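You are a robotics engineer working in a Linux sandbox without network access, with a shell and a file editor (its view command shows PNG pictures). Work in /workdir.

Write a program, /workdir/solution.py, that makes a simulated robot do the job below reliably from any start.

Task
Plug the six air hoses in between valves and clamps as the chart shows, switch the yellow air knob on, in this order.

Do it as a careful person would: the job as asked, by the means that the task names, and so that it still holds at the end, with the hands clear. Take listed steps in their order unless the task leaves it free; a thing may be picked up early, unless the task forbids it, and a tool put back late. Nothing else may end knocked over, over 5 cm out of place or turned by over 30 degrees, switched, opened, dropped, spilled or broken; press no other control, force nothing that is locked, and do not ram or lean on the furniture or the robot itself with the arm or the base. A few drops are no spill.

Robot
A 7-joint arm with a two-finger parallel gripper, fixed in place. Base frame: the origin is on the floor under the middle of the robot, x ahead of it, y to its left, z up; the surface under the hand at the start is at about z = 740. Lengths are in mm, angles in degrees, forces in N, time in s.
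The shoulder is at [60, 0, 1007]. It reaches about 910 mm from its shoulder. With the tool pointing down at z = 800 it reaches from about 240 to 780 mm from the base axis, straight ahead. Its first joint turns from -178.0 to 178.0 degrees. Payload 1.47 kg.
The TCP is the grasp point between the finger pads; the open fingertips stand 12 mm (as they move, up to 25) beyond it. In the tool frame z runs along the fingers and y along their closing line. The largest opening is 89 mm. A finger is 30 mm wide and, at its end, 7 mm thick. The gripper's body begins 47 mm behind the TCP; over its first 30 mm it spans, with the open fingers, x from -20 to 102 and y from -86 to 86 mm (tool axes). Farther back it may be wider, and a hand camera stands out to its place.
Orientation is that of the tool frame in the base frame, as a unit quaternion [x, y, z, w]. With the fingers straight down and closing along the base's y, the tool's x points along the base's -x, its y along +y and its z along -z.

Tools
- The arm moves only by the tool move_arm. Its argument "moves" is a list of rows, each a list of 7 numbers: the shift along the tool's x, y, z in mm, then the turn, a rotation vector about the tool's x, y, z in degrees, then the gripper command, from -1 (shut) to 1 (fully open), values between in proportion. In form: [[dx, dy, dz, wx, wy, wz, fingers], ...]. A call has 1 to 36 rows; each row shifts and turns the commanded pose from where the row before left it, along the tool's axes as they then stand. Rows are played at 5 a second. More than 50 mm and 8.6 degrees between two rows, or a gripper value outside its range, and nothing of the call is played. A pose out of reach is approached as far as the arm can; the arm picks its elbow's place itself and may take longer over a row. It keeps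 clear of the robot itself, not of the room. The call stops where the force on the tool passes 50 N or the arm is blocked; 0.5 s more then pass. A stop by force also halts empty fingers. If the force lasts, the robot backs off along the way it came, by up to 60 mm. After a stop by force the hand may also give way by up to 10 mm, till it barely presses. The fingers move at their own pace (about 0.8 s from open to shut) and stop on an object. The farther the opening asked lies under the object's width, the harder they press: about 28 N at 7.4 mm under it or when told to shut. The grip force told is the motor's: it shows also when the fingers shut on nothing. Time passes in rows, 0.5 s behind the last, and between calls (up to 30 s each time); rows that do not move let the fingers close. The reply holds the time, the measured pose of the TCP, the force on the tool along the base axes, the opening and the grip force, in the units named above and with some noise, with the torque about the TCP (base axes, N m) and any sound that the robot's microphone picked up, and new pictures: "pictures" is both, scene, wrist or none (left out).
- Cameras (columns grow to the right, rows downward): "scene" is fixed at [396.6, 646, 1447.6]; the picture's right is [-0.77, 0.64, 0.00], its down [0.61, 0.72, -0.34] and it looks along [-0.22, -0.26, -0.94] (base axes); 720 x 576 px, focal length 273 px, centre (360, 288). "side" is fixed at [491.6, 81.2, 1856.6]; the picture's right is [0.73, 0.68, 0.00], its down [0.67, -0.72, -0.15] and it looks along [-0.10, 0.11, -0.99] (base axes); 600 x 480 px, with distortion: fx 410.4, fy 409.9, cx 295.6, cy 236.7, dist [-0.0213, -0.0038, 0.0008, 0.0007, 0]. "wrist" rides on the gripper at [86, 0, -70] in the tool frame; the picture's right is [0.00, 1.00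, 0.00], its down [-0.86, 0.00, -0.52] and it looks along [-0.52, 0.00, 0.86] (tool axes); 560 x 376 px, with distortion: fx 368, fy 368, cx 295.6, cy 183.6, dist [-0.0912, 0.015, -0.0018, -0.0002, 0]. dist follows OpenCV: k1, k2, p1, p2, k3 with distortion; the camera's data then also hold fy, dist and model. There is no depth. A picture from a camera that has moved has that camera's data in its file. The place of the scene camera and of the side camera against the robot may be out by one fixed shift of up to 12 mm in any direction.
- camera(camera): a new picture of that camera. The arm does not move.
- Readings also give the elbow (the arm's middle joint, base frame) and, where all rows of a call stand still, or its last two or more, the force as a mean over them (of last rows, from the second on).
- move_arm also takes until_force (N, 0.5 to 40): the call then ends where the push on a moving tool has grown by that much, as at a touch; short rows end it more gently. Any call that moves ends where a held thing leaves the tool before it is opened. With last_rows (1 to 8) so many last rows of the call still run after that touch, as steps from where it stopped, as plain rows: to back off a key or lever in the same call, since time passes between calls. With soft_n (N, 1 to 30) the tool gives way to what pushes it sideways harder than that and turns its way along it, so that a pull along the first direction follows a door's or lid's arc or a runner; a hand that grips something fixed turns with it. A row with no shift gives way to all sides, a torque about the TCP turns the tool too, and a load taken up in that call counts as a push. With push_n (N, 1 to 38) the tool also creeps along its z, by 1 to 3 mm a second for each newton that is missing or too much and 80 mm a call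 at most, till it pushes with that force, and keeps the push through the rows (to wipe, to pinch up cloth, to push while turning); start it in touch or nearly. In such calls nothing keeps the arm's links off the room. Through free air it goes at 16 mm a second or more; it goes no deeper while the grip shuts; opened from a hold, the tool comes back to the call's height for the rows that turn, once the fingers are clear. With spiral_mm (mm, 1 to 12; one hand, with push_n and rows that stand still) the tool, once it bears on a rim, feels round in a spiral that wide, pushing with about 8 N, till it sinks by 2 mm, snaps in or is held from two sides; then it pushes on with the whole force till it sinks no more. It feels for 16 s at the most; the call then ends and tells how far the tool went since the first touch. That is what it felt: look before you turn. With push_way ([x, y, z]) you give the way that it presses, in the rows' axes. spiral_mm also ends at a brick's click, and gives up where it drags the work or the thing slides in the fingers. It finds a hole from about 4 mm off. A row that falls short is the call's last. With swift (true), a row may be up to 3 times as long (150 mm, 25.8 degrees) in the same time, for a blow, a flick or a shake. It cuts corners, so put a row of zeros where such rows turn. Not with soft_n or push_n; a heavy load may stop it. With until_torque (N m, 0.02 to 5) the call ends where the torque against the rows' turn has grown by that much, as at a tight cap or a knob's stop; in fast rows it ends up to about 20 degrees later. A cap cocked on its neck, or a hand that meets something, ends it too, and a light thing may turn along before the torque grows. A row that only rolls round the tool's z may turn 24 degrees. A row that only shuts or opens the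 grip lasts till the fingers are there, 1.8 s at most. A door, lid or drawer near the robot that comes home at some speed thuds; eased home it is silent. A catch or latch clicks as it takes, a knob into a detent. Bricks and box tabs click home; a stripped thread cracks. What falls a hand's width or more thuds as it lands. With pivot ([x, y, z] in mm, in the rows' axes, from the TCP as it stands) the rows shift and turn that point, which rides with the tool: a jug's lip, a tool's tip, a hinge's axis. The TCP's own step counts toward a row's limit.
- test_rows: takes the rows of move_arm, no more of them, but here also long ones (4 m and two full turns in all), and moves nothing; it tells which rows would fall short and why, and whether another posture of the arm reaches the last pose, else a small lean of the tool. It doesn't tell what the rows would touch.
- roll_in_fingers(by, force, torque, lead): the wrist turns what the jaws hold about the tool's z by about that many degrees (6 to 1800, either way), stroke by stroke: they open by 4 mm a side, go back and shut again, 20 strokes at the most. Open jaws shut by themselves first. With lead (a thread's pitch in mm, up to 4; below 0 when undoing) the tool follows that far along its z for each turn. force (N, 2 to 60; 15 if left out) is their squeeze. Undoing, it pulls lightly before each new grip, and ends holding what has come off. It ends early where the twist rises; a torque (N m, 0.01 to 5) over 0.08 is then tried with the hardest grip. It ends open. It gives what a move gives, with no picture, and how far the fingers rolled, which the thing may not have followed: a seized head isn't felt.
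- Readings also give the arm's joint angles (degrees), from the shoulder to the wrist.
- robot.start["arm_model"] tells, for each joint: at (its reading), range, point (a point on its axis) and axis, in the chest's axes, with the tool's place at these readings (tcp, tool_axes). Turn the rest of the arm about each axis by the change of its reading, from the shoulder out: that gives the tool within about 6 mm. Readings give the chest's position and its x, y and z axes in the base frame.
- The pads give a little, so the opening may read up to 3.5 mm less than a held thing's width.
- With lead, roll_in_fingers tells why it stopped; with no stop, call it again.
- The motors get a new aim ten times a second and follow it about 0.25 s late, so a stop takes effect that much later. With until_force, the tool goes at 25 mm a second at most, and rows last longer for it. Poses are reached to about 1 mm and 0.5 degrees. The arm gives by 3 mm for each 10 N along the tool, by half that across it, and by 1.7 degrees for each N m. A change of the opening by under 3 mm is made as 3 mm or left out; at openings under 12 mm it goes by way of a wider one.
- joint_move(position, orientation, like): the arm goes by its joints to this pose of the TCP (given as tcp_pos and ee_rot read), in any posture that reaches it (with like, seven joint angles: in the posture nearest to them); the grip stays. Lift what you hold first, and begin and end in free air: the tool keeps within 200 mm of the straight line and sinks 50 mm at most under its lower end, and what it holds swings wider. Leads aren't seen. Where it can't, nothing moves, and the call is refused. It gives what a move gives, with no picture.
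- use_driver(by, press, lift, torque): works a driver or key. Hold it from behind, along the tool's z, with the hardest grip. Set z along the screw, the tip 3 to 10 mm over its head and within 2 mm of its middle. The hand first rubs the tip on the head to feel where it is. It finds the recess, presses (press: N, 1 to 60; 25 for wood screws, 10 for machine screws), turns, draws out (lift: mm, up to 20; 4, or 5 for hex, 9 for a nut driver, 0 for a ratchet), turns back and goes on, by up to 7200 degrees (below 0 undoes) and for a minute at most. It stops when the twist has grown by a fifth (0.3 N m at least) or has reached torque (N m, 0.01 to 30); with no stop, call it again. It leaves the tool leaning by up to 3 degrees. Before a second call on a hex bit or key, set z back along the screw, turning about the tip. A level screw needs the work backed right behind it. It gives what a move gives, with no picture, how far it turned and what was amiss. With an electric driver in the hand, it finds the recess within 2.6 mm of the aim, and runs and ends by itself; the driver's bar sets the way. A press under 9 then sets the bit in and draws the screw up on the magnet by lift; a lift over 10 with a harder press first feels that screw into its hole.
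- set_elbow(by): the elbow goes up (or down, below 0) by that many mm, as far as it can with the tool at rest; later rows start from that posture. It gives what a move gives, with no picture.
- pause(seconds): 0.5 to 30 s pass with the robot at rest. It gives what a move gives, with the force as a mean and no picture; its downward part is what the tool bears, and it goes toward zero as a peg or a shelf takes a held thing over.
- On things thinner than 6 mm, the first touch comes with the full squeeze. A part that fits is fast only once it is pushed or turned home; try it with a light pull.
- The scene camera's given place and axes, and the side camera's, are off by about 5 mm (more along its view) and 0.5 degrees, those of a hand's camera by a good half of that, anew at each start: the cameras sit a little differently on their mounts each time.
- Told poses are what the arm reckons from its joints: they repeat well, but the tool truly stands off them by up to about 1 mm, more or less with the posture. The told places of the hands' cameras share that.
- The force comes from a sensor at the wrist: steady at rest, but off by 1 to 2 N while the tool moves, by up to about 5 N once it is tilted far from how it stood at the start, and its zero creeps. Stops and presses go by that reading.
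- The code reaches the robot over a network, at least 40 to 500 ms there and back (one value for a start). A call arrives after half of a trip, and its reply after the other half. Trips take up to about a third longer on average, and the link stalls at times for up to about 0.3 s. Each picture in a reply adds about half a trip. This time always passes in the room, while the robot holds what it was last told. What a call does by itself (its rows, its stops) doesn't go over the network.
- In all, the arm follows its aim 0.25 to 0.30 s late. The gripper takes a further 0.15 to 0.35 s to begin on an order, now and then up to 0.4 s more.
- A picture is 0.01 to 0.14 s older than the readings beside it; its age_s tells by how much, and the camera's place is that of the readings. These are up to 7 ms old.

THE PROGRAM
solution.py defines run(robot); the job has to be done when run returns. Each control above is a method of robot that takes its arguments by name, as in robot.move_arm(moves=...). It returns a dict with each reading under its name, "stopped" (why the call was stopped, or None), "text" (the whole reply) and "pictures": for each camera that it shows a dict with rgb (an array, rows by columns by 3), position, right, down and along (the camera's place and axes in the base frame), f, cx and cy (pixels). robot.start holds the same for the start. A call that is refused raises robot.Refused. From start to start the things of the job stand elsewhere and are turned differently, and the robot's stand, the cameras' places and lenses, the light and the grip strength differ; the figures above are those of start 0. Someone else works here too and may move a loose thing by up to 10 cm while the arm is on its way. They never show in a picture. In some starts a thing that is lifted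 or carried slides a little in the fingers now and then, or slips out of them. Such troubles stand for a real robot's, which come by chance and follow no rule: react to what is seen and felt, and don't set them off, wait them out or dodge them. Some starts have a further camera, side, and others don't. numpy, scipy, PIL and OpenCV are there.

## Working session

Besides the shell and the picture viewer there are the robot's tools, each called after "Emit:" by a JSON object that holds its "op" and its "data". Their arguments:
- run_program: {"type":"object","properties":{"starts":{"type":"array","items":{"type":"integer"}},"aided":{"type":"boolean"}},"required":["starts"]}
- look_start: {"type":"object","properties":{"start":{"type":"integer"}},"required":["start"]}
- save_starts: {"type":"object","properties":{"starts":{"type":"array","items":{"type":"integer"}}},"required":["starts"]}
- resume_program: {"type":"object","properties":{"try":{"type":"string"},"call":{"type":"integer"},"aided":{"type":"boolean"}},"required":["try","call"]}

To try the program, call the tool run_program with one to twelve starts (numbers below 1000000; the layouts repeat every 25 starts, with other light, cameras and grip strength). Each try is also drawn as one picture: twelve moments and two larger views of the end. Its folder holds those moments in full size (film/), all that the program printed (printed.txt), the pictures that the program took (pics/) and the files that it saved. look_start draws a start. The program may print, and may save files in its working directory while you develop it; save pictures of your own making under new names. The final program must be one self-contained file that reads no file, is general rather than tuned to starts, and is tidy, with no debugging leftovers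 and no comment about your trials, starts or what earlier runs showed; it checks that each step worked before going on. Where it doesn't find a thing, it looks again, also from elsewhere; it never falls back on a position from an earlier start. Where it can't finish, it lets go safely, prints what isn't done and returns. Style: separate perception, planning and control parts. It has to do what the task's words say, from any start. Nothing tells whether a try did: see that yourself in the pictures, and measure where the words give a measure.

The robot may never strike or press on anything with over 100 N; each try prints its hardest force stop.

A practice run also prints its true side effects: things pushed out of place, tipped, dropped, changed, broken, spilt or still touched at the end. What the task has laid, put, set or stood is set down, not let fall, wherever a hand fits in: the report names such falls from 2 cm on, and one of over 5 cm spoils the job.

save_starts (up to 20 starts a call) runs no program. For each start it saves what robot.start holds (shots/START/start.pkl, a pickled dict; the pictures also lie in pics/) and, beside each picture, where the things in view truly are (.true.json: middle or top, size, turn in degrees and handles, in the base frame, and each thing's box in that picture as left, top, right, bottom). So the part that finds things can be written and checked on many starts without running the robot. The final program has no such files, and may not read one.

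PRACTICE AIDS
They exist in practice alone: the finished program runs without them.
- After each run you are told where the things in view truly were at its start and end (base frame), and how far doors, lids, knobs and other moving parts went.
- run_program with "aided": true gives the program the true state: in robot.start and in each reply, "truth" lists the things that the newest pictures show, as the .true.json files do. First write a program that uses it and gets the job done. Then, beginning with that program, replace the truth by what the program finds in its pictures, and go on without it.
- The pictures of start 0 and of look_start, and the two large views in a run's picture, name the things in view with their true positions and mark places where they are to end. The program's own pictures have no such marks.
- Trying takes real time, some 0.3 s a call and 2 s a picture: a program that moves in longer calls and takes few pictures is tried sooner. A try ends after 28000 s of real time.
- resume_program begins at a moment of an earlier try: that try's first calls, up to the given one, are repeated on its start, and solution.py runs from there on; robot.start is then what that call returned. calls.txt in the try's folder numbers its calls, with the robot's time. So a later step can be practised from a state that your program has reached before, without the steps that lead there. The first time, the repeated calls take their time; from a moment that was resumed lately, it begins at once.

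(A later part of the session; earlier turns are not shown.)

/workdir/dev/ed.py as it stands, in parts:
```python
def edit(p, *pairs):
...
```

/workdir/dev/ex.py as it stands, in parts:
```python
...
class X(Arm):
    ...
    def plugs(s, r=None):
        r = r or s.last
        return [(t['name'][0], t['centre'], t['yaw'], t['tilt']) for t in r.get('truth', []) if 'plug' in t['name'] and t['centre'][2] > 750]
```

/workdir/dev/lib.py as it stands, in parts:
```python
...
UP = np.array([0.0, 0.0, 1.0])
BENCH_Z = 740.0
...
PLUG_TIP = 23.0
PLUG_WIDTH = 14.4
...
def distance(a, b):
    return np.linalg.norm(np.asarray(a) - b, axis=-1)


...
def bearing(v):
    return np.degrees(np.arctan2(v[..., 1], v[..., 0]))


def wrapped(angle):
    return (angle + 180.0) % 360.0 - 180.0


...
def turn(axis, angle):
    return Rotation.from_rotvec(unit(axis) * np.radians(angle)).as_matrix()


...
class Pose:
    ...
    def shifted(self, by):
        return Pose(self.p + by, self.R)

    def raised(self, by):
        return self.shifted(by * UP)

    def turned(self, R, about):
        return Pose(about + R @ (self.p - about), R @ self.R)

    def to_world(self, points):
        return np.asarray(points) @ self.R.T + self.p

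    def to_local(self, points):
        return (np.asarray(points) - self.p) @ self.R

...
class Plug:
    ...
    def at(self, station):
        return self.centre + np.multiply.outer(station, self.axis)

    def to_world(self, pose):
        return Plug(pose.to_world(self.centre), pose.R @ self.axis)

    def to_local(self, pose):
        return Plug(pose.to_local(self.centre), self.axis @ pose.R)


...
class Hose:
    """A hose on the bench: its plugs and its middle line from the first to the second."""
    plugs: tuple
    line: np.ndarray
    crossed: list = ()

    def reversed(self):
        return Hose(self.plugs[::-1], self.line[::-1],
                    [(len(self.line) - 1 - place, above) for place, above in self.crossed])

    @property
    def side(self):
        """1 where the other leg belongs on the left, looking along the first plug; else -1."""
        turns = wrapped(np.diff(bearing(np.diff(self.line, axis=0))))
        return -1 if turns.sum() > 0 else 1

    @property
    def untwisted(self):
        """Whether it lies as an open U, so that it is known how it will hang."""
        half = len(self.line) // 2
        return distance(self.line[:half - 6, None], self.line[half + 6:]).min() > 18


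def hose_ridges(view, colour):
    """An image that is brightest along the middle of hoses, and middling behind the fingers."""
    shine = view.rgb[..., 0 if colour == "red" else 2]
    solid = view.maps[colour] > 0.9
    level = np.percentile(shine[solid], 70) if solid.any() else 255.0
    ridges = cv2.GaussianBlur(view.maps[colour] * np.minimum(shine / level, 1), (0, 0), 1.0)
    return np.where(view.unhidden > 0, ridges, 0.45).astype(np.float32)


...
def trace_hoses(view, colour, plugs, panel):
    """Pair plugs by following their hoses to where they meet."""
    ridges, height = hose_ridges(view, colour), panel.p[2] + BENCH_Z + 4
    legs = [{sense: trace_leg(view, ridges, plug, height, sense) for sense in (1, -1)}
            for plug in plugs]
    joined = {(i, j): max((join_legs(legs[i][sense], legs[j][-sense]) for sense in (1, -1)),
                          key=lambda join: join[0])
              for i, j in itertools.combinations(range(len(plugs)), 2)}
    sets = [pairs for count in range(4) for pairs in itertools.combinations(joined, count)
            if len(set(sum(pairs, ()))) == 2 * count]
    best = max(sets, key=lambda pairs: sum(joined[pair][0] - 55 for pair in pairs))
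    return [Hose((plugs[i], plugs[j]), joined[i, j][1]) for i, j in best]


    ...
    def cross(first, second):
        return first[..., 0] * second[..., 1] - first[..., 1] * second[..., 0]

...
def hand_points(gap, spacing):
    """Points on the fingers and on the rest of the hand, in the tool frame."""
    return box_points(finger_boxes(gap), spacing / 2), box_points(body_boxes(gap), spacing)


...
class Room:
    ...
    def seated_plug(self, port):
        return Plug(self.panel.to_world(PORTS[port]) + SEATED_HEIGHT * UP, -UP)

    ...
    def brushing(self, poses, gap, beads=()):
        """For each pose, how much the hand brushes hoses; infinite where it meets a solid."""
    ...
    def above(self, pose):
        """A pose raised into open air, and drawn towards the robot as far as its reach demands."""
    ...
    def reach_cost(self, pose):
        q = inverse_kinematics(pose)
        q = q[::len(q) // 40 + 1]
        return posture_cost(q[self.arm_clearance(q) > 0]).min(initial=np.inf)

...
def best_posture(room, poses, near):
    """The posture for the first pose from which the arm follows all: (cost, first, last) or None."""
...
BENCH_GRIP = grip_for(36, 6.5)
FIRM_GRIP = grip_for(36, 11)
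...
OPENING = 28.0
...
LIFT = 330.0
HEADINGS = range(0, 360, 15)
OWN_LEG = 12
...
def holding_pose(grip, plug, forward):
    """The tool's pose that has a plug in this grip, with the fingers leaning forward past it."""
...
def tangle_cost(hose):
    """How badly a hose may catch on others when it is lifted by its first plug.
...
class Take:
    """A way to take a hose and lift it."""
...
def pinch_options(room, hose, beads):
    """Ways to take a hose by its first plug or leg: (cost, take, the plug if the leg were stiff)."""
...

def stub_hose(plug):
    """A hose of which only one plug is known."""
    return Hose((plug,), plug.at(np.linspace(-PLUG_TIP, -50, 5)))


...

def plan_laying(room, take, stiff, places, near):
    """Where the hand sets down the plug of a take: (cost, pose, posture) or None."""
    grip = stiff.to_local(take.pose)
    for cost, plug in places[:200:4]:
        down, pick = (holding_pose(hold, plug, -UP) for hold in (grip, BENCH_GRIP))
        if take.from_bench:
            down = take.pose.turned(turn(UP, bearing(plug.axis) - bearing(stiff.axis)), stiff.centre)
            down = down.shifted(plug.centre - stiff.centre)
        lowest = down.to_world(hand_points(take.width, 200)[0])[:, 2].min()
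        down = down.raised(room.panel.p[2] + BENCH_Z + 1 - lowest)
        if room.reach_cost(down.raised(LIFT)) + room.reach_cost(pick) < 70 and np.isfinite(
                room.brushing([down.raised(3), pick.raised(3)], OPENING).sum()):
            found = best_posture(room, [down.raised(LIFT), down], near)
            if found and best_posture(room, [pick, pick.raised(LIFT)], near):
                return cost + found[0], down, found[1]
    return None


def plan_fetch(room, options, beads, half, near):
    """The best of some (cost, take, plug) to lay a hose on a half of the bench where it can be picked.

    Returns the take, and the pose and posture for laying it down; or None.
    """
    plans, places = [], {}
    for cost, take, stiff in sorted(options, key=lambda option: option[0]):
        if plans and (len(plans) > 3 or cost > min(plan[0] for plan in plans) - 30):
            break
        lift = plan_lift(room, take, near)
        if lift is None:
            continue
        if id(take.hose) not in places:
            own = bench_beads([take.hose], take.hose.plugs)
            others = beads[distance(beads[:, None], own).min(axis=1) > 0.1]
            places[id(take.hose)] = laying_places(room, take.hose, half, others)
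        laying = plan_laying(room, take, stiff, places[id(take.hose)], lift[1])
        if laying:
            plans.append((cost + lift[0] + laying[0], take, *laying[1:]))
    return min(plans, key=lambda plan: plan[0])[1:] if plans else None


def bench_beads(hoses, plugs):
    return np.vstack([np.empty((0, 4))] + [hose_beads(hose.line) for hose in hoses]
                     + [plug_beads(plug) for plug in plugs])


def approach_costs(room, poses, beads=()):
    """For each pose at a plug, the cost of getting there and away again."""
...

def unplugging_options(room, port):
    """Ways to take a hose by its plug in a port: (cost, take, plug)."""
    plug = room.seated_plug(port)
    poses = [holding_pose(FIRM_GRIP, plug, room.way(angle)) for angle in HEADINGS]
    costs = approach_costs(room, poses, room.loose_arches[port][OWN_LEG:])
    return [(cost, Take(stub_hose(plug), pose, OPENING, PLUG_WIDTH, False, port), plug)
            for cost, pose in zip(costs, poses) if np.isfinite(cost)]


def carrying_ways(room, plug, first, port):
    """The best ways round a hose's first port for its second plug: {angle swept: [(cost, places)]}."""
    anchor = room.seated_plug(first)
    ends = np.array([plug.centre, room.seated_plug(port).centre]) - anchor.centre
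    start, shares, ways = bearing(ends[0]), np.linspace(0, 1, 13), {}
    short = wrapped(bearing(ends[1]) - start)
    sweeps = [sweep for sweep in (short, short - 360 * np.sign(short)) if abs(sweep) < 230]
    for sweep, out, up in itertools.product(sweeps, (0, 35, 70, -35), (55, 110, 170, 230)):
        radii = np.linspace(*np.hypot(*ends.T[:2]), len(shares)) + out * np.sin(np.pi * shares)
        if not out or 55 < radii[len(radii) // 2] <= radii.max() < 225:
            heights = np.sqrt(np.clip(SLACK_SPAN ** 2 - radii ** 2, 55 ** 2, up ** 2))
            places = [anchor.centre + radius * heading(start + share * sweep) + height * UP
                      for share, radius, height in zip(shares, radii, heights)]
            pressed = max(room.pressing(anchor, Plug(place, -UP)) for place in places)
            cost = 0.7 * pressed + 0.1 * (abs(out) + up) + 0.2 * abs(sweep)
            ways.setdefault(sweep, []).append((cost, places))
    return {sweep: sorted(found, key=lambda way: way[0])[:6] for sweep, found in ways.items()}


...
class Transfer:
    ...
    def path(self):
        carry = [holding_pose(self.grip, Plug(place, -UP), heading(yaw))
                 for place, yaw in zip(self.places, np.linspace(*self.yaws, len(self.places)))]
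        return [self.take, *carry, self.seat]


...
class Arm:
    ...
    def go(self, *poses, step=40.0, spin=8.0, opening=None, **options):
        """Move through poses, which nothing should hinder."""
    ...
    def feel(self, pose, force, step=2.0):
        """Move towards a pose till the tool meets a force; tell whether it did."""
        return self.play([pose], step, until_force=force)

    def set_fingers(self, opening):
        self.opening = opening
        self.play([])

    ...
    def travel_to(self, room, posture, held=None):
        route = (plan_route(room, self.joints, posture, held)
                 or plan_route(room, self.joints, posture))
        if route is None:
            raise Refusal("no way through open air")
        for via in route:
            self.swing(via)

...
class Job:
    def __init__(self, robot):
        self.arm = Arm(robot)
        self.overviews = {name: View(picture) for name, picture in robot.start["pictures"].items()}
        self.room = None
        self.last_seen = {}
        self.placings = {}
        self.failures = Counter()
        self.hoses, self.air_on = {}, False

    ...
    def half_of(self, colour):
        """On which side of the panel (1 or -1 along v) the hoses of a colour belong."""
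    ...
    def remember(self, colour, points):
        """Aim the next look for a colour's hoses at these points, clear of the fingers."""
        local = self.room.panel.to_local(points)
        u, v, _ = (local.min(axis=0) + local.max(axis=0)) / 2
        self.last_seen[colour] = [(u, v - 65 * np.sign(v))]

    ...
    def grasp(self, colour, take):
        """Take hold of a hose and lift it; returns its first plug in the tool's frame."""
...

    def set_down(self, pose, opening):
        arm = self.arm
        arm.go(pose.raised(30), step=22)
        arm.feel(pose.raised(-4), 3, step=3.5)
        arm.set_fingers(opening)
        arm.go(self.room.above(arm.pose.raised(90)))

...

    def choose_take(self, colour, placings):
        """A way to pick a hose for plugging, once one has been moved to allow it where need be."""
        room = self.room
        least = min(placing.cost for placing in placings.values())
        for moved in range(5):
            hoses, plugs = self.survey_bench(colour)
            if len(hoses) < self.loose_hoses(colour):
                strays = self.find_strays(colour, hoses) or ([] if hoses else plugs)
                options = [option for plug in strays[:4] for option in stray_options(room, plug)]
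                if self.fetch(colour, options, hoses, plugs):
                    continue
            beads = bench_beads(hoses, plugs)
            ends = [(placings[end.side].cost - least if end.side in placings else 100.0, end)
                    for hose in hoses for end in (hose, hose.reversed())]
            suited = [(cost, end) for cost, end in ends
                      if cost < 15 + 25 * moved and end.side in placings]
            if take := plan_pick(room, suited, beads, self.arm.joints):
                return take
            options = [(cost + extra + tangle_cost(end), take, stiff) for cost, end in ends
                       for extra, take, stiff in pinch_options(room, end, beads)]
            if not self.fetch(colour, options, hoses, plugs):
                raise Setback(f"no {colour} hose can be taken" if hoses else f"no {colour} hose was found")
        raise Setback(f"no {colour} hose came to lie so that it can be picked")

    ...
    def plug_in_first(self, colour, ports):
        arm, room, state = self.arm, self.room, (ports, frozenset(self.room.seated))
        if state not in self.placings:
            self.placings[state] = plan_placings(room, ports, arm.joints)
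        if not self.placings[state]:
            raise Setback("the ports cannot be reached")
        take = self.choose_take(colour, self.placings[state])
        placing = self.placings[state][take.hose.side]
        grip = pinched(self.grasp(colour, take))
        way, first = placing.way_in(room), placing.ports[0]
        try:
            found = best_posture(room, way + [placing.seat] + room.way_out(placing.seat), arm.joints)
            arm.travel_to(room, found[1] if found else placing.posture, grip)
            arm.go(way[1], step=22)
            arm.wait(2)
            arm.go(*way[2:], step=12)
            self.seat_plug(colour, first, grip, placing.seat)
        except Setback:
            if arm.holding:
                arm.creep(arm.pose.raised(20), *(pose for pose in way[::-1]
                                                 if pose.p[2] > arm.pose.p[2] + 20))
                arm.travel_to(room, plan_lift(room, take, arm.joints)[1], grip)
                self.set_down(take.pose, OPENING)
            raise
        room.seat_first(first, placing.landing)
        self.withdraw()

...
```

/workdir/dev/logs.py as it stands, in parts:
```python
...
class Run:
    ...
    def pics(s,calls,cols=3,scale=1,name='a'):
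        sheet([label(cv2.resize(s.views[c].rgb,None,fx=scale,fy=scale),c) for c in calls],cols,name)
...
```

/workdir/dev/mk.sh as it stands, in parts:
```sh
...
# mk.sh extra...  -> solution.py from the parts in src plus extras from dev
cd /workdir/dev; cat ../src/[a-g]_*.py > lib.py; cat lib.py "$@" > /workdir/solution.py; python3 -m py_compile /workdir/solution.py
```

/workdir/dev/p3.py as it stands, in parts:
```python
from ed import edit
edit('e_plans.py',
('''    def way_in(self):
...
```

View /workdir/tmp/a.png

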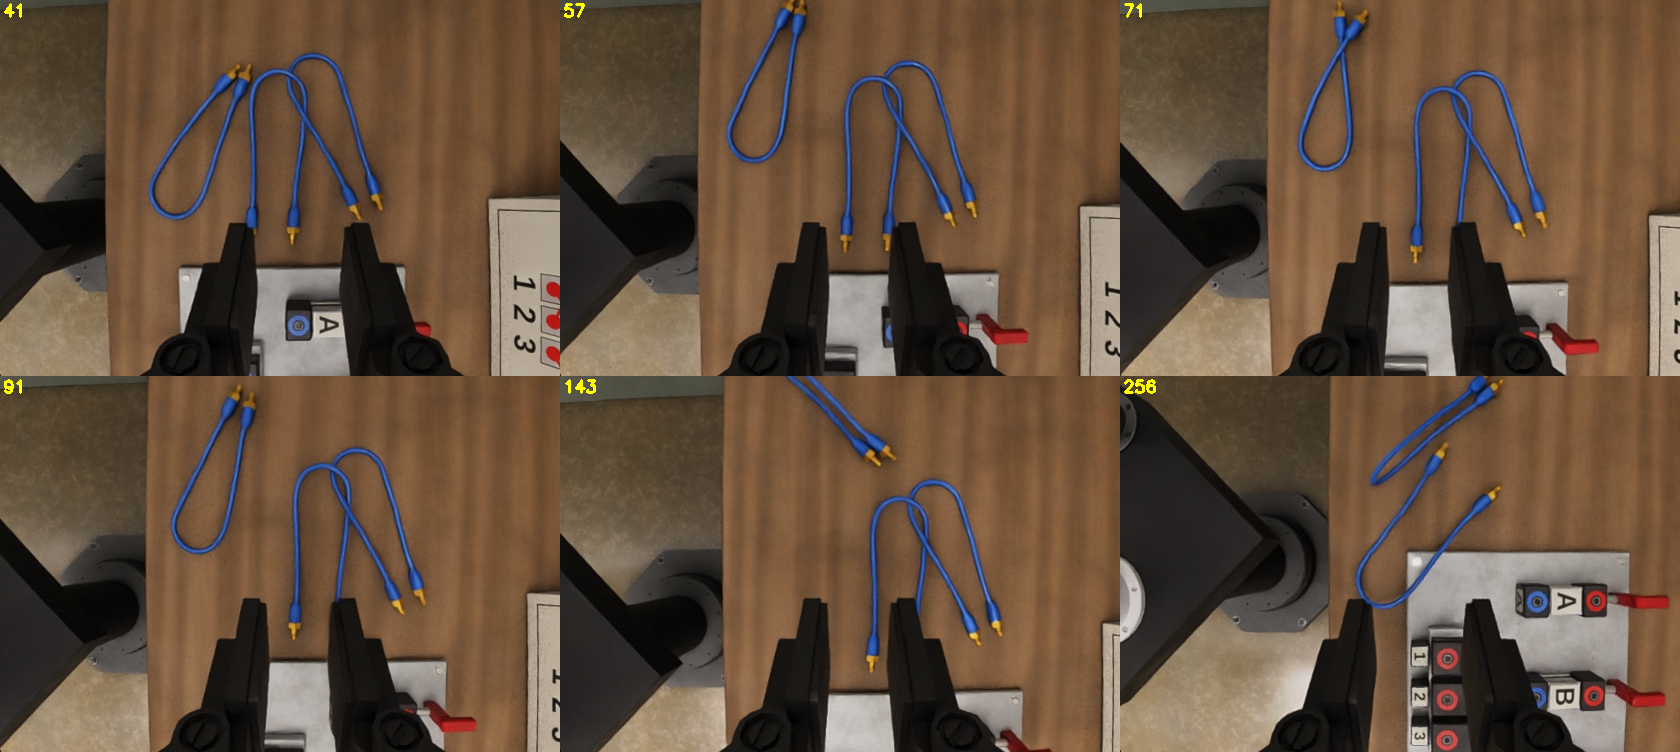

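```bash
cd /workdir/dev; cat > /tmp/e.py <<'EOF'
import sys; sys.path.insert(0,'/workdir/dev')
from ed import edit
edit('c_things.py',
(('''    """A hose on the bench: its plugs and''','def hose_ridges'),'''    """A hose: its plugs, its middle line from the first on, and where others cross it.

    Its side is 1 where the other leg belongs on the left, looking along the first plug; else -1.
    """
    plugs: tuple
    line: np.ndarray
    side: int
    crossed: list = ()

    def reversed(self):
        return Hose(self.plugs[::-1], self.line[::-1], -self.side,
                    [(len(self.line) - 1 - place, above) for place, above in self.crossed])

    @property
    def untwisted(self):
        """Whether it lies as an open U, so that it is known how it will hang."""
        half = len(self.line) // 2
        return (len(self.plugs) == 2
                and distance(self.line[:half - 6, None], self.line[half + 6:]).min() > 18)


def bend_side(line):
    return -1 if wrapped(np.diff(bearing(np.diff(line, axis=0)))).sum() > 0 else 1


'''),
('''    return [Hose((plugs[i], plugs[j]), joined[i, j][1]) for i, j in best]''',
'''    return [Hose((plugs[i], plugs[j]), joined[i, j][1], bend_side(joined[i, j][1]))
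            for i, j in best]'''))
edit('e_plans.py',
('''def stub_hose(plug):
    """A hose of which only one plug is known."""
    return Hose((plug,), plug.at(np.linspace(-PLUG_TIP, -50, 5)))''','''def stub_hose(plug, side=1):
    """A hose of which only one plug is known."""
    return Hose((plug,), plug.at(np.linspace(-PLUG_TIP, -50, 5)), side)'''),
(('def plan_laying(','def plan_fetch('),'''def plan_laying(room, take, stiff, places, near):
    """How the hand sets down the plug of a take: (cost, poses, posture) or None.

    A hose that may hang askew is drawn sideways on the way, or it could stay standing as a loop.
    """
    grip = stiff.to_local(take.pose)
    for cost, plug in places[:200:4]:
        down, pick = (holding_pose(hold, plug, -UP) for hold in (grip, BENCH_GRIP))
        if take.from_bench:
            swing = turn(UP, bearing(plug.axis) - bearing(stiff.axis))
            down = take.pose.turned(swing, stiff.centre).shifted(plug.centre - stiff.centre)
        lowest = down.to_world(hand_points(take.width, 200)[0])[:, 2].min()
        down = down.raised(room.panel.p[2] + BENCH_Z + 1 - lowest)
        over = down.shifted(60 * take.hose.side * np.cross(UP, plug.axis) * (not take.hose.untwisted))
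        way = [over.raised(LIFT), over.raised(70), down.raised(30), down]
        if room.reach_cost(way[0]) + room.reach_cost(pick) < 70 and np.isfinite(
                room.brushing([way[1], down.raised(3), pick.raised(3)], OPENING).sum()):
            found = best_posture(room, way, near)
            if found and best_posture(room, [pick, pick.raised(LIFT)], near):
                return cost + found[0], way, found[1]
    return None


'''),
('''    Returns the take, and the pose and posture for laying it down; or None.''','''    Returns the take, and the poses and the posture for laying it down; or None.'''),
(('def unplugging_options(','def carrying_ways('),'''def unplugging_options(room, port):
    """Ways to take a hose by its plug in a port: (cost, take, plug).

    It will lie down flat if the fingers close in the plane of its arch.
    """
    plug, arch = room.seated_plug(port), room.loose_arches[port]
    poses = [holding_pose(FIRM_GRIP, plug, room.way(angle)) for angle in HEADINGS]
    options = []
    for cost, pose in zip(approach_costs(room, poses, arch[OWN_LEG:]), poses):
        off = wrapped(bearing(pose.R[:, 2]) - bearing(arch[-1, :3] - plug.centre))
        take = Take(stub_hose(plug, 1 if off > 0 else -1), pose, OPENING, PLUG_WIDTH, False, port)
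        if np.isfinite(cost):
            options.append((cost + abs(abs(off) - 80), take, plug))
    return options


'''))
edit('g_job.py',
('''        self.last_seen = {}
''','''        self.last_seen, self.laid = {}, []
'''),
(('    def set_down(','    def choose_take('),'''    def set_down(self, way, opening):
        """Lower the held hose through some poses, and let go of it near the last one."""
        arm = self.arm
        arm.go(*way[:-1], step=22)
        arm.feel(way[-1].raised(-4), 3, step=3.5)
        arm.set_fingers(opening)
        arm.go(self.room.above(arm.pose.raised(90)))

    def fetch(self, colour, options, hoses, plugs):
        """Lay a hose where it can be picked, by the best of some ways to take it; tell if one did."""
        plan = plan_fetch(self.room, options, bench_beads(hoses, plugs), self.half_of(colour),
                          self.arm.joints)
        if plan:
            take, way, posture = plan
            self.remember(colour, np.vstack([way[-1].p] + [hose.line for hose in hoses]))
            self.arm.travel_to(self.room, posture, self.grasp(colour, take))
            self.set_down(way, take.width + 14)
            self.laid.append(way[-1].p)
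        return plan is not None

    def times_laid(self, hose):
        return sum(distance(hose.line, place).min() < 45 for place in self.laid)

'''),
('''            options = [(cost + extra + tangle_cost(end), take, stiff) for cost, end in ends
                       for extra, take, stiff in pinch_options(room, end, beads)]''',
'''            options = [(cost + extra + tangle_cost(end) + 70 * self.times_laid(end), take, stiff)
                       for cost, end in ends
                       for extra, take, stiff in pinch_options(room, end, beads)]'''),
('self.set_down(take.pose, OPENING)','self.set_down([take.pose.raised(30), take.pose], OPENING)'))
EOF
python3 /tmp/e.py; ./mk.sh tap.py; grep -n "Hose(" *.py | grep -v lib.py; cat fake.py | head -80
```

```text
p1.py:215:    hose, options = Hose((plug,), plug.at(np.linspace(-PLUG_TIP, -50, 5))), []
p1.py:218:    return Hose((plug,), plug.at(np.linspace(-PLUG_TIP, -50, 5)))
"""A kinematic stand-in for the robot, to check planning code for errors."""
from lib import *
from mont import load
class Fake:
    class Refused(Exception): pass
    def __init__(s, n): s.start = load(n); s.q = np.array(s.start['joint angles']); s.t = 0
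    def rep(s):
        o, a = link_frames(s.q); return dict(s.start, tcp_pos=o[6], ee_rot=Rotation.from_matrix(a[6]).as_quat(), time_s=s.t, **{'joint angles': s.q})
    def joint_move(s, position, orientation, like): s.t += np.abs(s.q - like).max() / 50 + 1; s.q = np.array(like); return s.rep()
    def camera(s, camera): return s.start
```

Emit:
{"op": "run_program", "data": {"starts": [0,13,17,2], "aided": true}}

```text
start 0: the program ran to its end; ended at 2126 s after 946 calls; force stops 0; side effects: none; picture: runs/026_start0/film.png
truly, at the start (base frame, mm): blue air hose middle [123.0, 468.0, 744.0]; blue hose plug middle [221.0, 406.0, 748.0], turned -54.0 degrees; blue hose plug middle [238.0, 455.0, 748.0], turned 25.0 degrees; blue air hose middle [276.0, 537.0, 746.0]; blue hose plug middle [333.0, 434.0, 748.0], turned -115.0 degrees; blue hose plug middle [369.0, 471.0, 748.0], turned -138.0 degrees; blue air hose middle [303.0, 601.0, 746.0]; blue hose plug middle [402.0, 543.0, 749.0], turned -145.0 degrees; blue hose plug middle [413.0, 572.0, 748.0], turned -88.0 degrees; red air hose middle [672.0, -39.0, 744.0]; red hose plug middle [573.0, 20.0, 748.0], turned 2.0 degrees; red hose plug middle [609.0, 58.0, 748.0], turned -84.0 degrees; red air hose middle [767.0, 29.0, 744.0]; red hose plug middle [662.0, 74.0, 748.0], turned 17.0 degrees; red hose plug middle [690.0, 117.0, 748.0], turned -65.0 degrees; red air hose middle [851.0, 70.0, 744.0]
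truly, at the end (base frame, mm): blue air hose middle [498.0, 321.0, 907.0]; blue hose plug middle [530.0, 318.0, 797.0], turned -101.0 degrees; blue hose plug middle [451.0, 306.0, 799.0], turned 119.0 degrees; blue air hose middle [486.0, 342.0, 895.0]; blue hose plug middle [484.0, 273.0, 799.0], turned 67.0 degrees; blue hose plug middle [451.0, 397.0, 797.0], turned 29.0 degrees; blue air hose middle [274.0, 370.0, 746.0]; blue hose plug middle [364.0, 432.0, 748.0], turned -91.0 degrees; blue hose plug middle [345.0, 455.0, 749.0], turned -128.0 degrees; red air hose middle [507.0, 318.0, 894.0]; red hose plug middle [580.0, 367.0, 797.0], turned 163.0 degrees; red hose plug middle [424.0, 280.0, 799.0], turned 128.0 degrees; red air hose middle [474.0, 349.0, 893.0]; red hose plug middle [458.0, 246.0, 799.0], turned -47.0 degrees; red hose plug middle [500.0, 447.0, 797.0], turned -62.0 degrees; red air hose middle [851.0, 70.0, 744.0]
REFUSED joint_move it found no way there; nothing moved
REFUSED joint_move it found no way there; nothing moved
Setback at the blue hose 3-C: the fingers came down on something
Setback at the blue hose 3-C: no blue hose came to lie so that it can be picked
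Setback at the blue hose 3-C: no blue hose came to lie so that it can be picked
Setback at the blue hose 3-C: no blue hose came to lie so that it can be picked
Setback at the blue hose 3-C: no blue hose came to lie so that it can be picked
Setback at the blue hose 3-C: the arm was stopped: stopped in row 5: the held thing left the tool; the commanded pose is now the measured one
Setback at the blue hose 3-C: no blue hose came to lie so that it can be picked
Setback at the blue hose 3-C: no blue hose came to lie so that it can be picked
Setback at the blue hose 3-C: no blue hose came to lie so that it can be picked
Gave up, as no blue hose came to lie so that it can be picked. Not done: the blue hose 3-C, the red hose 3-C, the air knob.
real 2834 cpu 128 robot 2125 calls 947

start 13: the program ran to its end; ended at 1506 s after 631 calls; force stops 0; side effects: none; picture: runs/026_start13/film.png
truly, at the start (base frame, mm): blue air hose middle [210.0, 432.0, 745.0]; blue hose plug middle [242.0, 320.0, 748.0], turned -30.0 degrees; blue hose plug middle [289.0, 347.0, 749.0], turned 131.0 degrees; blue air hose middle [256.0, 446.0, 746.0]; blue hose plug middle [366.0, 398.0, 748.0], turned 76.0 degrees; blue hose plug middle [370.0, 474.0, 748.0], turned 90.0 degrees; blue air hose middle [315.0, 597.0, 744.0]; blue hose plug middle [391.0, 510.0, 748.0], turned -71.0 degrees; blue hose plug middle [421.0, 552.0, 748.0], turned 8.0 degrees; red air hose middle [647.0, -128.0, 744.0]; red hose plug middle [589.0, -28.0, 748.0], turned -163.0 degrees; red hose plug middle [638.0, -13.0, 748.0], turned -153.0 degrees; red air hose middle [812.0, -26.0, 744.0]; red hose plug middle [702.0, 11.0, 748.0], turned 15.0 degrees; red hose plug middle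 [729.0, 55.0, 748.0], turned -72.0 degrees; red air hose middle [831.0, 66.0, 744.0]
truly, at the end (base frame, mm): blue air hose middle [606.0, 219.0, 901.0]; blue hose plug middle [644.0, 204.0, 797.0], turned 47.0 degrees; blue hose plug middle [554.0, 203.0, 799.0], turned 35.0 degrees; blue air hose middle [527.0, 304.0, 906.0]; blue hose plug middle [486.0, 271.0, 799.0], turned 166.0 degrees; blue hose plug middle [566.0, 283.0, 797.0], turned 110.0 degrees; blue air hose middle [511.0, 310.0, 901.0]; blue hose plug middle [487.0, 362.0, 797.0], turned -60.0 degrees; blue hose plug middle [520.0, 237.0, 799.0], turned -28.0 degrees; red air hose middle [543.0, 289.0, 900.0]; red hose plug middle [459.0, 244.0, 799.0], turned -133.0 degrees; red hose plug middle [615.0, 332.0, 797.0], turned -150.0 degrees; red air hose middle [505.0, 313.0, 899.0]; red hose plug middle [493.0, 210.0, 799.0], turned -46.0 degrees; red hose plug middle [536.0, 411.0, 797.0], turned -91.0 degrees; red air hose middle [610.0, 217.0, 892.0]
REFUSED joint_move it found no way there; nothing moved
Setback at the red hose 2-A: the fingers shut to 0 mm instead of 14 mm
Done: six hoses are plugged in and the air is on.
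real 2006 cpu 135 robot 1505 calls 632

start 17: the program ran to its end; ended at 2790 s after 1264 calls; force stops 0; side effects: none; picture: runs/026_start17/film.png
truly, at the start (base frame, mm): blue air hose middle [335.0, 182.0, 744.0]; blue hose plug middle [296.0, 73.0, 748.0], turned -131.0 degrees; blue hose plug middle [348.0, 67.0, 748.0], turned -52.0 degrees; blue air hose middle [510.0, 203.0, 746.0]; blue hose plug middle [418.0, 133.0, 748.0], turned 141.0 degrees; blue hose plug middle [470.0, 90.0, 748.0], turned 149.0 degrees; blue air hose middle [551.0, 212.0, 746.0]; blue hose plug middle [557.0, 99.0, 749.0], turned 95.0 degrees; blue hose plug middle [595.0, 105.0, 748.0], turned -117.0 degrees; red air hose middle [389.0, -496.0, 744.0]; red hose plug middle [312.0, -408.0, 748.0], turned -29.0 degrees; red hose plug middle [352.0, -389.0, 748.0], turned -68.0 degrees; red air hose middle [472.0, -485.0, 745.0]; red hose plug middle [429.0, -382.0, 748.0], turned 93.0 degrees; red hose plug middle [470.0, -379.0, 749.0], turned 67.0 degrees; red air hose middle [565.0, -526.0, 744.0]
truly, at the end (base frame, mm): blue air hose middle [472.0, -137.0, 906.0]; blue hose plug middle [500.0, -150.0, 797.0], turned -93.0 degrees; blue hose plug middle [435.0, -102.0, 799.0], turned 45.0 degrees; blue air hose middle [461.0, -81.0, 904.0]; blue hose plug middle [500.0, -38.0, 797.0], turned -135.0 degrees; blue hose plug middle [435.0, -149.0, 800.0], turned -99.0 degrees; blue air hose middle [481.0, -213.0, 899.0]; blue hose plug middle [435.0, -198.0, 799.0], turned 178.0 degrees; blue hose plug middle [500.0, -262.0, 797.0], turned 166.0 degrees; red air hose middle [485.0, -146.0, 899.0]; red hose plug middle [397.0, -102.0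, 799.0], turned -137.0 degrees; red hose plug middle [570.0, -150.0, 798.0], turned 64.0 degrees; red air hose middle [407.0, -369.0, 751.0]; red hose plug middle [498.0, -432.0, 749.0], turned 81.0 degrees; red hose plug middle [470.0, -455.0, 748.0], turned -65.0 degrees; red air hose middle [482.0, -87.0, 896.0]
Setback at the blue hose 2-A: the fingers came down on something
REFUSED joint_move it found no way there; nothing moved
REFUSED joint_move it found no way there; nothing moved
REFUSED joint_move it found no way there; nothing moved
REFUSED joint_move it found no way there; nothing moved
REFUSED joint_move it found no way there; nothing moved
REFUSED joint_move it found no way there; nothing moved
REFUSED joint_move it found no way there; nothing moved
REFUSED joint_move it found no way there; nothing moved
Setback at the red hose 2-A: the loose plug stands where it cannot be taken
REFUSED joint_move it found no way there; nothing moved
REFUSED joint_move it found no way there; nothing moved
Setback at the red hose 3-C: no red hose came to lie so that it can be picked
Setback at the red hose 3-C: no red hose came to lie so that it can be picked
Setback at the red hose 3-C: no red hose came to lie so that it can be picked
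Setback at the red hose 3-C: no red hose came to lie so that it can be picked
Setback at the red hose 3-C: no red hose came to lie so that it can be picked
Setback at the red hose 3-C: no red hose came to lie so that it can be picked
Setback at the red hose 3-C: no red hose came to lie so that it can be picked
Setback at the red hose 3-C: no red hose came to lie so that it can be picked
Setback at the red hose 3-C: no red hose came to lie so that it can be picked
Gave up, as no red hose came to lie so that it can be picked. Not done: the red hose 3-C, the air knob.
real 3786 cpu 155 robot 2790 calls 1265

start 2: the program ran to its end; ended at 1321 s after 539 calls; force stops 0; side effects: none; picture: runs/026_start2/film.png
truly, at the start (base frame, mm): blue air hose middle [101.0, 511.0, 744.0]; blue hose plug middle [149.0, 405.0, 748.0], turned -88.0 degrees; blue hose plug middle [190.0, 436.0, 748.0], turned -8.0 degrees; blue air hose middle [269.0, 595.0, 744.0]; blue hose plug middle [296.0, 482.0, 748.0], turned -83.0 degrees; blue hose plug middle [343.0, 505.0, 748.0], turned -34.0 degrees; blue air hose middle [280.0, 640.0, 749.0]; blue hose plug middle [371.0, 576.0, 749.0], turned 8.0 degrees; blue hose plug middle [385.0, 621.0, 748.0], turned 146.0 degrees; red air hose middle [656.0, 11.0, 744.0]; red hose plug middle [548.0, 52.0, 748.0], turned 12.0 degrees; red hose plug middle [577.0, 95.0, 748.0], turned -74.0 degrees; red air hose middle [726.0, 83.0, 744.0]; red hose plug middle [623.0, 136.0, 748.0], turned 6.0 degrees; red hose plug middle [657.0, 175.0, 748.0], turned -81.0 degrees; red air hose middle [834.0, 175.0, 744.0]
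truly, at the end (base frame, mm): blue air hose middle [457.0, 356.0, 906.0]; blue hose plug middle [495.0, 354.0, 798.0], turned -169.0 degrees; blue hose plug middle [415.0, 341.0, 800.0], turned 116.0 degrees; blue air hose middle [445.0, 374.0, 907.0]; blue hose plug middle [416.0, 433.0, 797.0], turned -65.0 degrees; blue hose plug middle [449.0, 308.0, 799.0], turned -1.0 degrees; blue air hose middle [537.0, 292.0, 899.0]; blue hose plug middle [483.0, 274.0, 799.0], turned 163.0 degrees; blue hose plug middle [574.0, 274.0, 797.0], turned -151.0 degrees; red air hose middle [472.0, 359.0, 900.0]; red hose plug middle [388.0, 315.0, 799.0], turned -137.0 degrees; red hose plug middle [544.0, 403.0, 797.0], turned -154.0 degrees; red air hose middle [429.0, 382.0, 892.0]; red hose plug middle [422.0, 281.0, 799.0], turned -45.0 degrees; red hose plug middle [465.0, 482.0, 797.0], turned -44.0 degrees; red air hose middle [542.0, 290.0, 897.0]
Setback at the red hose 1-B: the arm was stopped: stopped in row 5: the held thing left the tool; the commanded pose is now the measured one
Done: six hoses are plugged in and the air is on.
real 1739 cpu 105 robot 1320 calls 540
```

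View /workdir/runs/026_start13/film.png

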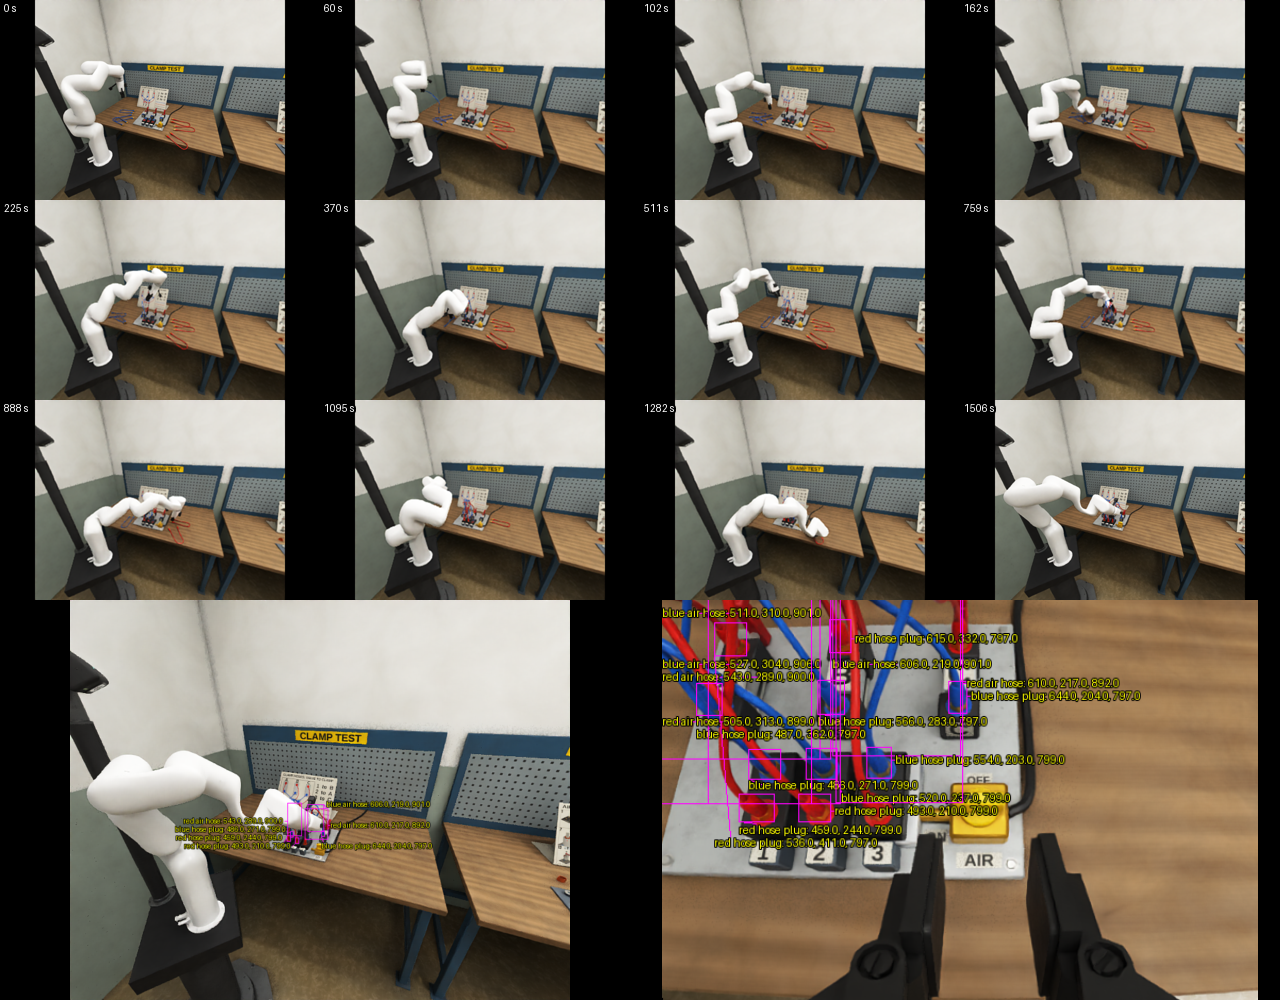

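```bash
cd /workdir/dev; cat > t16.py <<'EOF'
import sys
from logs import *
r=Run(sys.argv[1]); a,b=(int(x) for x in sys.argv[2:4])
for n in r.notes:
    if not a<=n[1]<b: continue
    if n[0]=='find_hoses':
        print(n[1],'hoses',[(h.side,h.untwisted,[(r.P.to_local(p.centre)[:2].round().tolist(),round(bearing(p.axis@r.P.R))) for p in h.plugs]) for h in n[3][0]],len(n[3][1]))
    if n[0]=='plan_placings': print(n[1],'placings',n[2][1],{s:(round(p.cost),p.ports[0][0]) for s,p in n[3].items()})
    if n[0]=='plan_pick': print(n[1],'pick ends',len(n[2][1]),n[3] is not None)
    if n[0]=='plan_fetch':
        if n[3]: t,w,_=n[3]; print(n[1],'fetch side',t.hose.side,'w',t.width,r.P.to_local(t.pose.p).round(),'->',r.P.to_local(w[-1].p).round())
        else: print(n[1],'fetch none',len(n[2][1]))
    if n[0] in('plug_in_first','plug_in_second'): print(n[1],n[4],n[0],n[2][2:4],n[3])
EOF
python3 t16.py 026_start0 0 470
```

```text
10 placings (('1', 'blue'), ('B', 'blue')) {-1: (174, '1'), 1: (196, '1')}
13 hoses [(1, np.True_, [([-25.0, 221.0], -90), ([28.0, 223.0], -95)]), (-1, np.True_, [([-76.0, 303.0], -60), ([-122.0, 279.0], -60)]), (1, np.True_, [([103.0, 249.0], -60), ([131.0, 262.0], -70)])] 6
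13 pick ends 3 True
10 48 plug_in_first ((('1', 'blue'), ('B', 'blue')),) None
48 85 plug_in_second (('1', 'blue'), ('B', 'blue')) None
85 placings (('2', 'blue'), ('A', 'blue')) {-1: (148, 'A'), 1: (155, 'A')}
88 hoses [(1, np.True_, [([-23.0, 220.0], -90), ([27.0, 222.0], -95)]), (1, np.True_, [([102.0, 248.0], -70), ([131.0, 262.0], -75)])] 4
88 pick ends 4 False
88 fetch side 1 w 14.4 [-23. 228. 766.] -> [ -8. 223. 766.]
103 hoses [(-1, np.True_, [([-30.0, 310.0], 35), ([1.0, 226.0], 20)]), (1, np.False_, [([110.0, 264.0], -35), ([114.0, 274.0], -25)])] 5
103 pick ends 4 True
85 139 plug_in_first ((('2', 'blue'), ('A', 'blue')),) None
139 176 plug_in_second (('A', 'blue'), ('2', 'blue')) None
176 placings (('1', 'red'), ('B', 'red')) {-1: (195, '1'), 1: (187, '1')}
179 hoses [(-1, np.True_, [([-148.0, -240.0], 90), ([-94.0, -239.0], 90)]), (1, np.True_, [([126.0, -295.0], 85), ([77.0, -285.0], 80)]), (-1, np.True_, [([-46.0, -264.0], 95), ([3.0, -253.0], 95)])] 6
179 pick ends 6 False
179 fetch side 1 w 14.4 [ -94. -247.  766.] -> [ -98. -342.  766.]
201 hoses [(1, np.True_, [([124.0, -295.0], 85), ([76.0, -286.0], 80)]), (-1, np.True_, [([-48.0, -265.0], 95), ([-12.0, -259.0], 105)]), (1, np.True_, [([-99.0, -349.0], -105), ([-6.0, -370.0], -90)])] 6
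201 pick ends 6 True
176 234 plug_in_first ((('1', 'red'), ('B', 'red')),) None
234 263 plug_in_second (('1', 'red'), ('B', 'red')) None
263 placings (('2', 'red'), ('A', 'red')) {-1: (161, '2')}
265 hoses [(1, np.True_, [([127.0, -296.0], 80), ([76.0, -286.0], 80)]), (-1, np.True_, [([-48.0, -265.0], 95), ([-8.0, -256.0], 100)])] 4
265 pick ends 2 False
265 fetch side -1 w 14.4 [ -48. -270.  770.] -> [ -54. -229.  770.]
280 hoses [(1, np.True_, [([126.0, -294.0], 80), ([75.0, -286.0], 85)])] 3
282 hoses [(1, np.True_, [([14.0, -284.0], 35), ([-51.0, -224.0], 45)]), (1, np.True_, [([126.0, -295.0], 85), ([75.0, -286.0], 80)])] 4
282 pick ends 2 True
263 316 plug_in_first ((('2', 'red'), ('A', 'red')),) None
316 346 plug_in_second (('2', 'red'), ('A', 'red')) None
346 placings (('3', 'blue'), ('C', 'blue')) {1: (118, 'C')}
349 hoses [(1, np.False_, [([109.0, 263.0], -40), ([112.0, 275.0], -25)])] 3
349 pick ends 1 False
349 fetch side 1 w 6.0 [ 67. 297. 766.] -> [-53. 213. 766.]
346 353 plug_in_first ((('3', 'blue'), ('C', 'blue')),) ('Setback', 'the fingers came down on something')
357 hoses [(-1, np.False_, [([97.0, 262.0], -60), ([123.0, 293.0], -20)])] 2
357 pick ends 1 False
357 fetch side 1 w 14.4 [116. 296. 766.] -> [ -8. 223. 766.]
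372 hoses [(1, np.False_, [([-2.0, 224.0], 15), ([-2.0, 184.0], -20)])] 2
372 pick ends 1 False
372 fetch side 1 w 14.4 [-10. 222. 766.] -> [ -8. 223. 766.]
388 hoses [(-1, np.False_, [([-1.0, 185.0], -20), ([3.0, 226.0], 15)])] 2
388 pick ends 1 False
388 fetch side 1 w 14.4 [ -5. 224. 766.] -> [ -8. 223. 766.]
404 hoses [(1, np.False_, [([3.0, 227.0], 15), ([2.0, 185.0], -20)])] 2
404 pick ends 1 False
404 fetch side 1 w 14.4 [ -5. 225. 766.] -> [ -8. 223. 766.]
420 hoses [(-1, np.False_, [([-0.0, 186.0], -20), ([3.0, 227.0], 15)])] 2
420 pick ends 1 False
420 fetch side 1 w 14.4 [ -4. 225. 766.] -> [ -8. 223. 766.]
354 433 plug_in_first ((('3', 'blue'), ('C', 'blue')),) ('Setback', 'no blue hose came to lie so that it can be picked')
436 hoses [(1, np.False_, [([5.0, 226.0], 15), ([-0.0, 186.0], -25)])] 2
436 pick ends 1 False
436 fetch side 1 w 14.4 [ -3. 224. 766.] -> [ -8. 223. 766.]
451 hoses [(1, np.False_, [([3.0, 228.0], 15), ([-0.0, 185.0], -20)])] 2
451 pick ends 1 False
451 fetch side 1 w 14.4 [ -4. 225. 766.] -> [ -8. 223. 766.]
466 hoses [(1, np.False_, [([2.0, 225.0], 15), ([-1.0, 183.0], -30)])] 2
466 pick ends 1 False
466 fetch side 1 w 14.4 [ -6. 223. 766.] -> [ -8. 223. 766.]
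434 509 plug_in_first ((('3', 'blue'), ('C', 'blue')),) ('Setback', 'no blue hose came to lie so that it can be picked')
```

```bash
cd /workdir/dev; python3 t16.py 026_start17 0 800 | cut -c1-230 | tail -42; python3 - <<'EOF'
from logs import *
r=Run('026_start0')
r.pics([12,87,102,348,371,387],3,0.9)
EOF
```

```text
613 hoses [(-1, np.False_, [([-27.0, -225.0], 35), ([-53.0, -199.0], 70)])] 2
613 pick ends 1 False
613 fetch side -1 w 14.4 [ -31. -228.  770.] -> [ -29. -228.  770.]
628 hoses [(-1, np.False_, [([-28.0, -225.0], 35), ([-57.0, -201.0], 70)])] 2
628 pick ends 1 False
628 fetch side -1 w 14.4 [ -32. -228.  770.] -> [ -29. -228.  770.]
643 hoses [(-1, np.False_, [([-25.0, -224.0], 40), ([-53.0, -199.0], 65)])] 2
643 pick ends 1 False
643 fetch side -1 w 14.4 [ -29. -227.  770.] -> [ -29. -228.  770.]
581 656 plug_in_first ((('3', 'red'), ('C', 'red')),) ('Setback', 'no red hose came to lie so that it can be picked')
659 hoses [(-1, np.False_, [([-26.0, -226.0], 40), ([-55.0, -201.0], 75)])] 2
659 pick ends 1 False
659 fetch side -1 w 14.4 [ -30. -229.  770.] -> [ -29. -228.  770.]
674 hoses [(-1, np.False_, [([-27.0, -226.0], 35), ([-55.0, -200.0], 70)])] 2
674 pick ends 1 False
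674 fetch side -1 w 14.4 [ -32. -229.  770.] -> [ -29. -228.  770.]
689 hoses [(-1, np.False_, [([-26.0, -224.0], 35), ([-55.0, -199.0], 70)])] 2
689 pick ends 1 False
689 fetch side -1 w 14.4 [ -30. -227.  770.] -> [ -29. -228.  770.]
704 hoses [(-1, np.False_, [([-28.0, -226.0], 35), ([-55.0, -198.0], 70)])] 2
704 pick ends 1 False
704 fetch side -1 w 14.4 [ -32. -229.  770.] -> [ -29. -228.  770.]
719 hoses [(-1, np.False_, [([-25.0, -224.0], 35), ([-55.0, -201.0], 70)])] 2
719 pick ends 1 False
719 fetch side -1 w 14.4 [ -30. -227.  770.] -> [ -29. -228.  770.]
657 732 plug_in_first ((('3', 'red'), ('C', 'red')),) ('Setback', 'no red hose came to lie so that it can be picked')
735 hoses [(-1, np.False_, [([-26.0, -225.0], 40), ([-54.0, -202.0], 70)])] 2
735 pick ends 1 False
735 fetch side -1 w 14.4 [ -30. -229.  770.] -> [ -29. -228.  770.]
750 hoses [(-1, np.False_, [([-27.0, -226.0], 35), ([-56.0, -200.0], 75)])] 2
750 pick ends 1 False
750 fetch side -1 w 14.4 [ -30. -227.  770.] -> [ -28. -227.  770.]
765 hoses [(-1, np.False_, [([-25.0, -225.0], 35), ([-51.0, -202.0], 70)])] 2
765 pick ends 1 False
765 fetch side -1 w 6.0 [ -94. -271.  770.] -> [ -92. -273.  770.]
779 hoses [(-1, np.False_, [([-24.0, -224.0], 40), ([-54.0, -202.0], 75)])] 2
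779 pick ends 1 False
779 fetch side -1 w 14.4 [ -27. -226.  770.] -> [ -28. -227.  770.]
794 hoses [(-1, np.False_, [([-25.0, -224.0], 40), ([-53.0, -199.0], 70)])] 2
794 pick ends 1 False
794 fetch side -1 w 14.4 [ -29. -227.  770.] -> [ -29. -228.  770.]
733 807 plug_in_first ((('3', 'red'), ('C', 'red')),) ('Setback', 'no red hose came to lie so that it can be picked')
```

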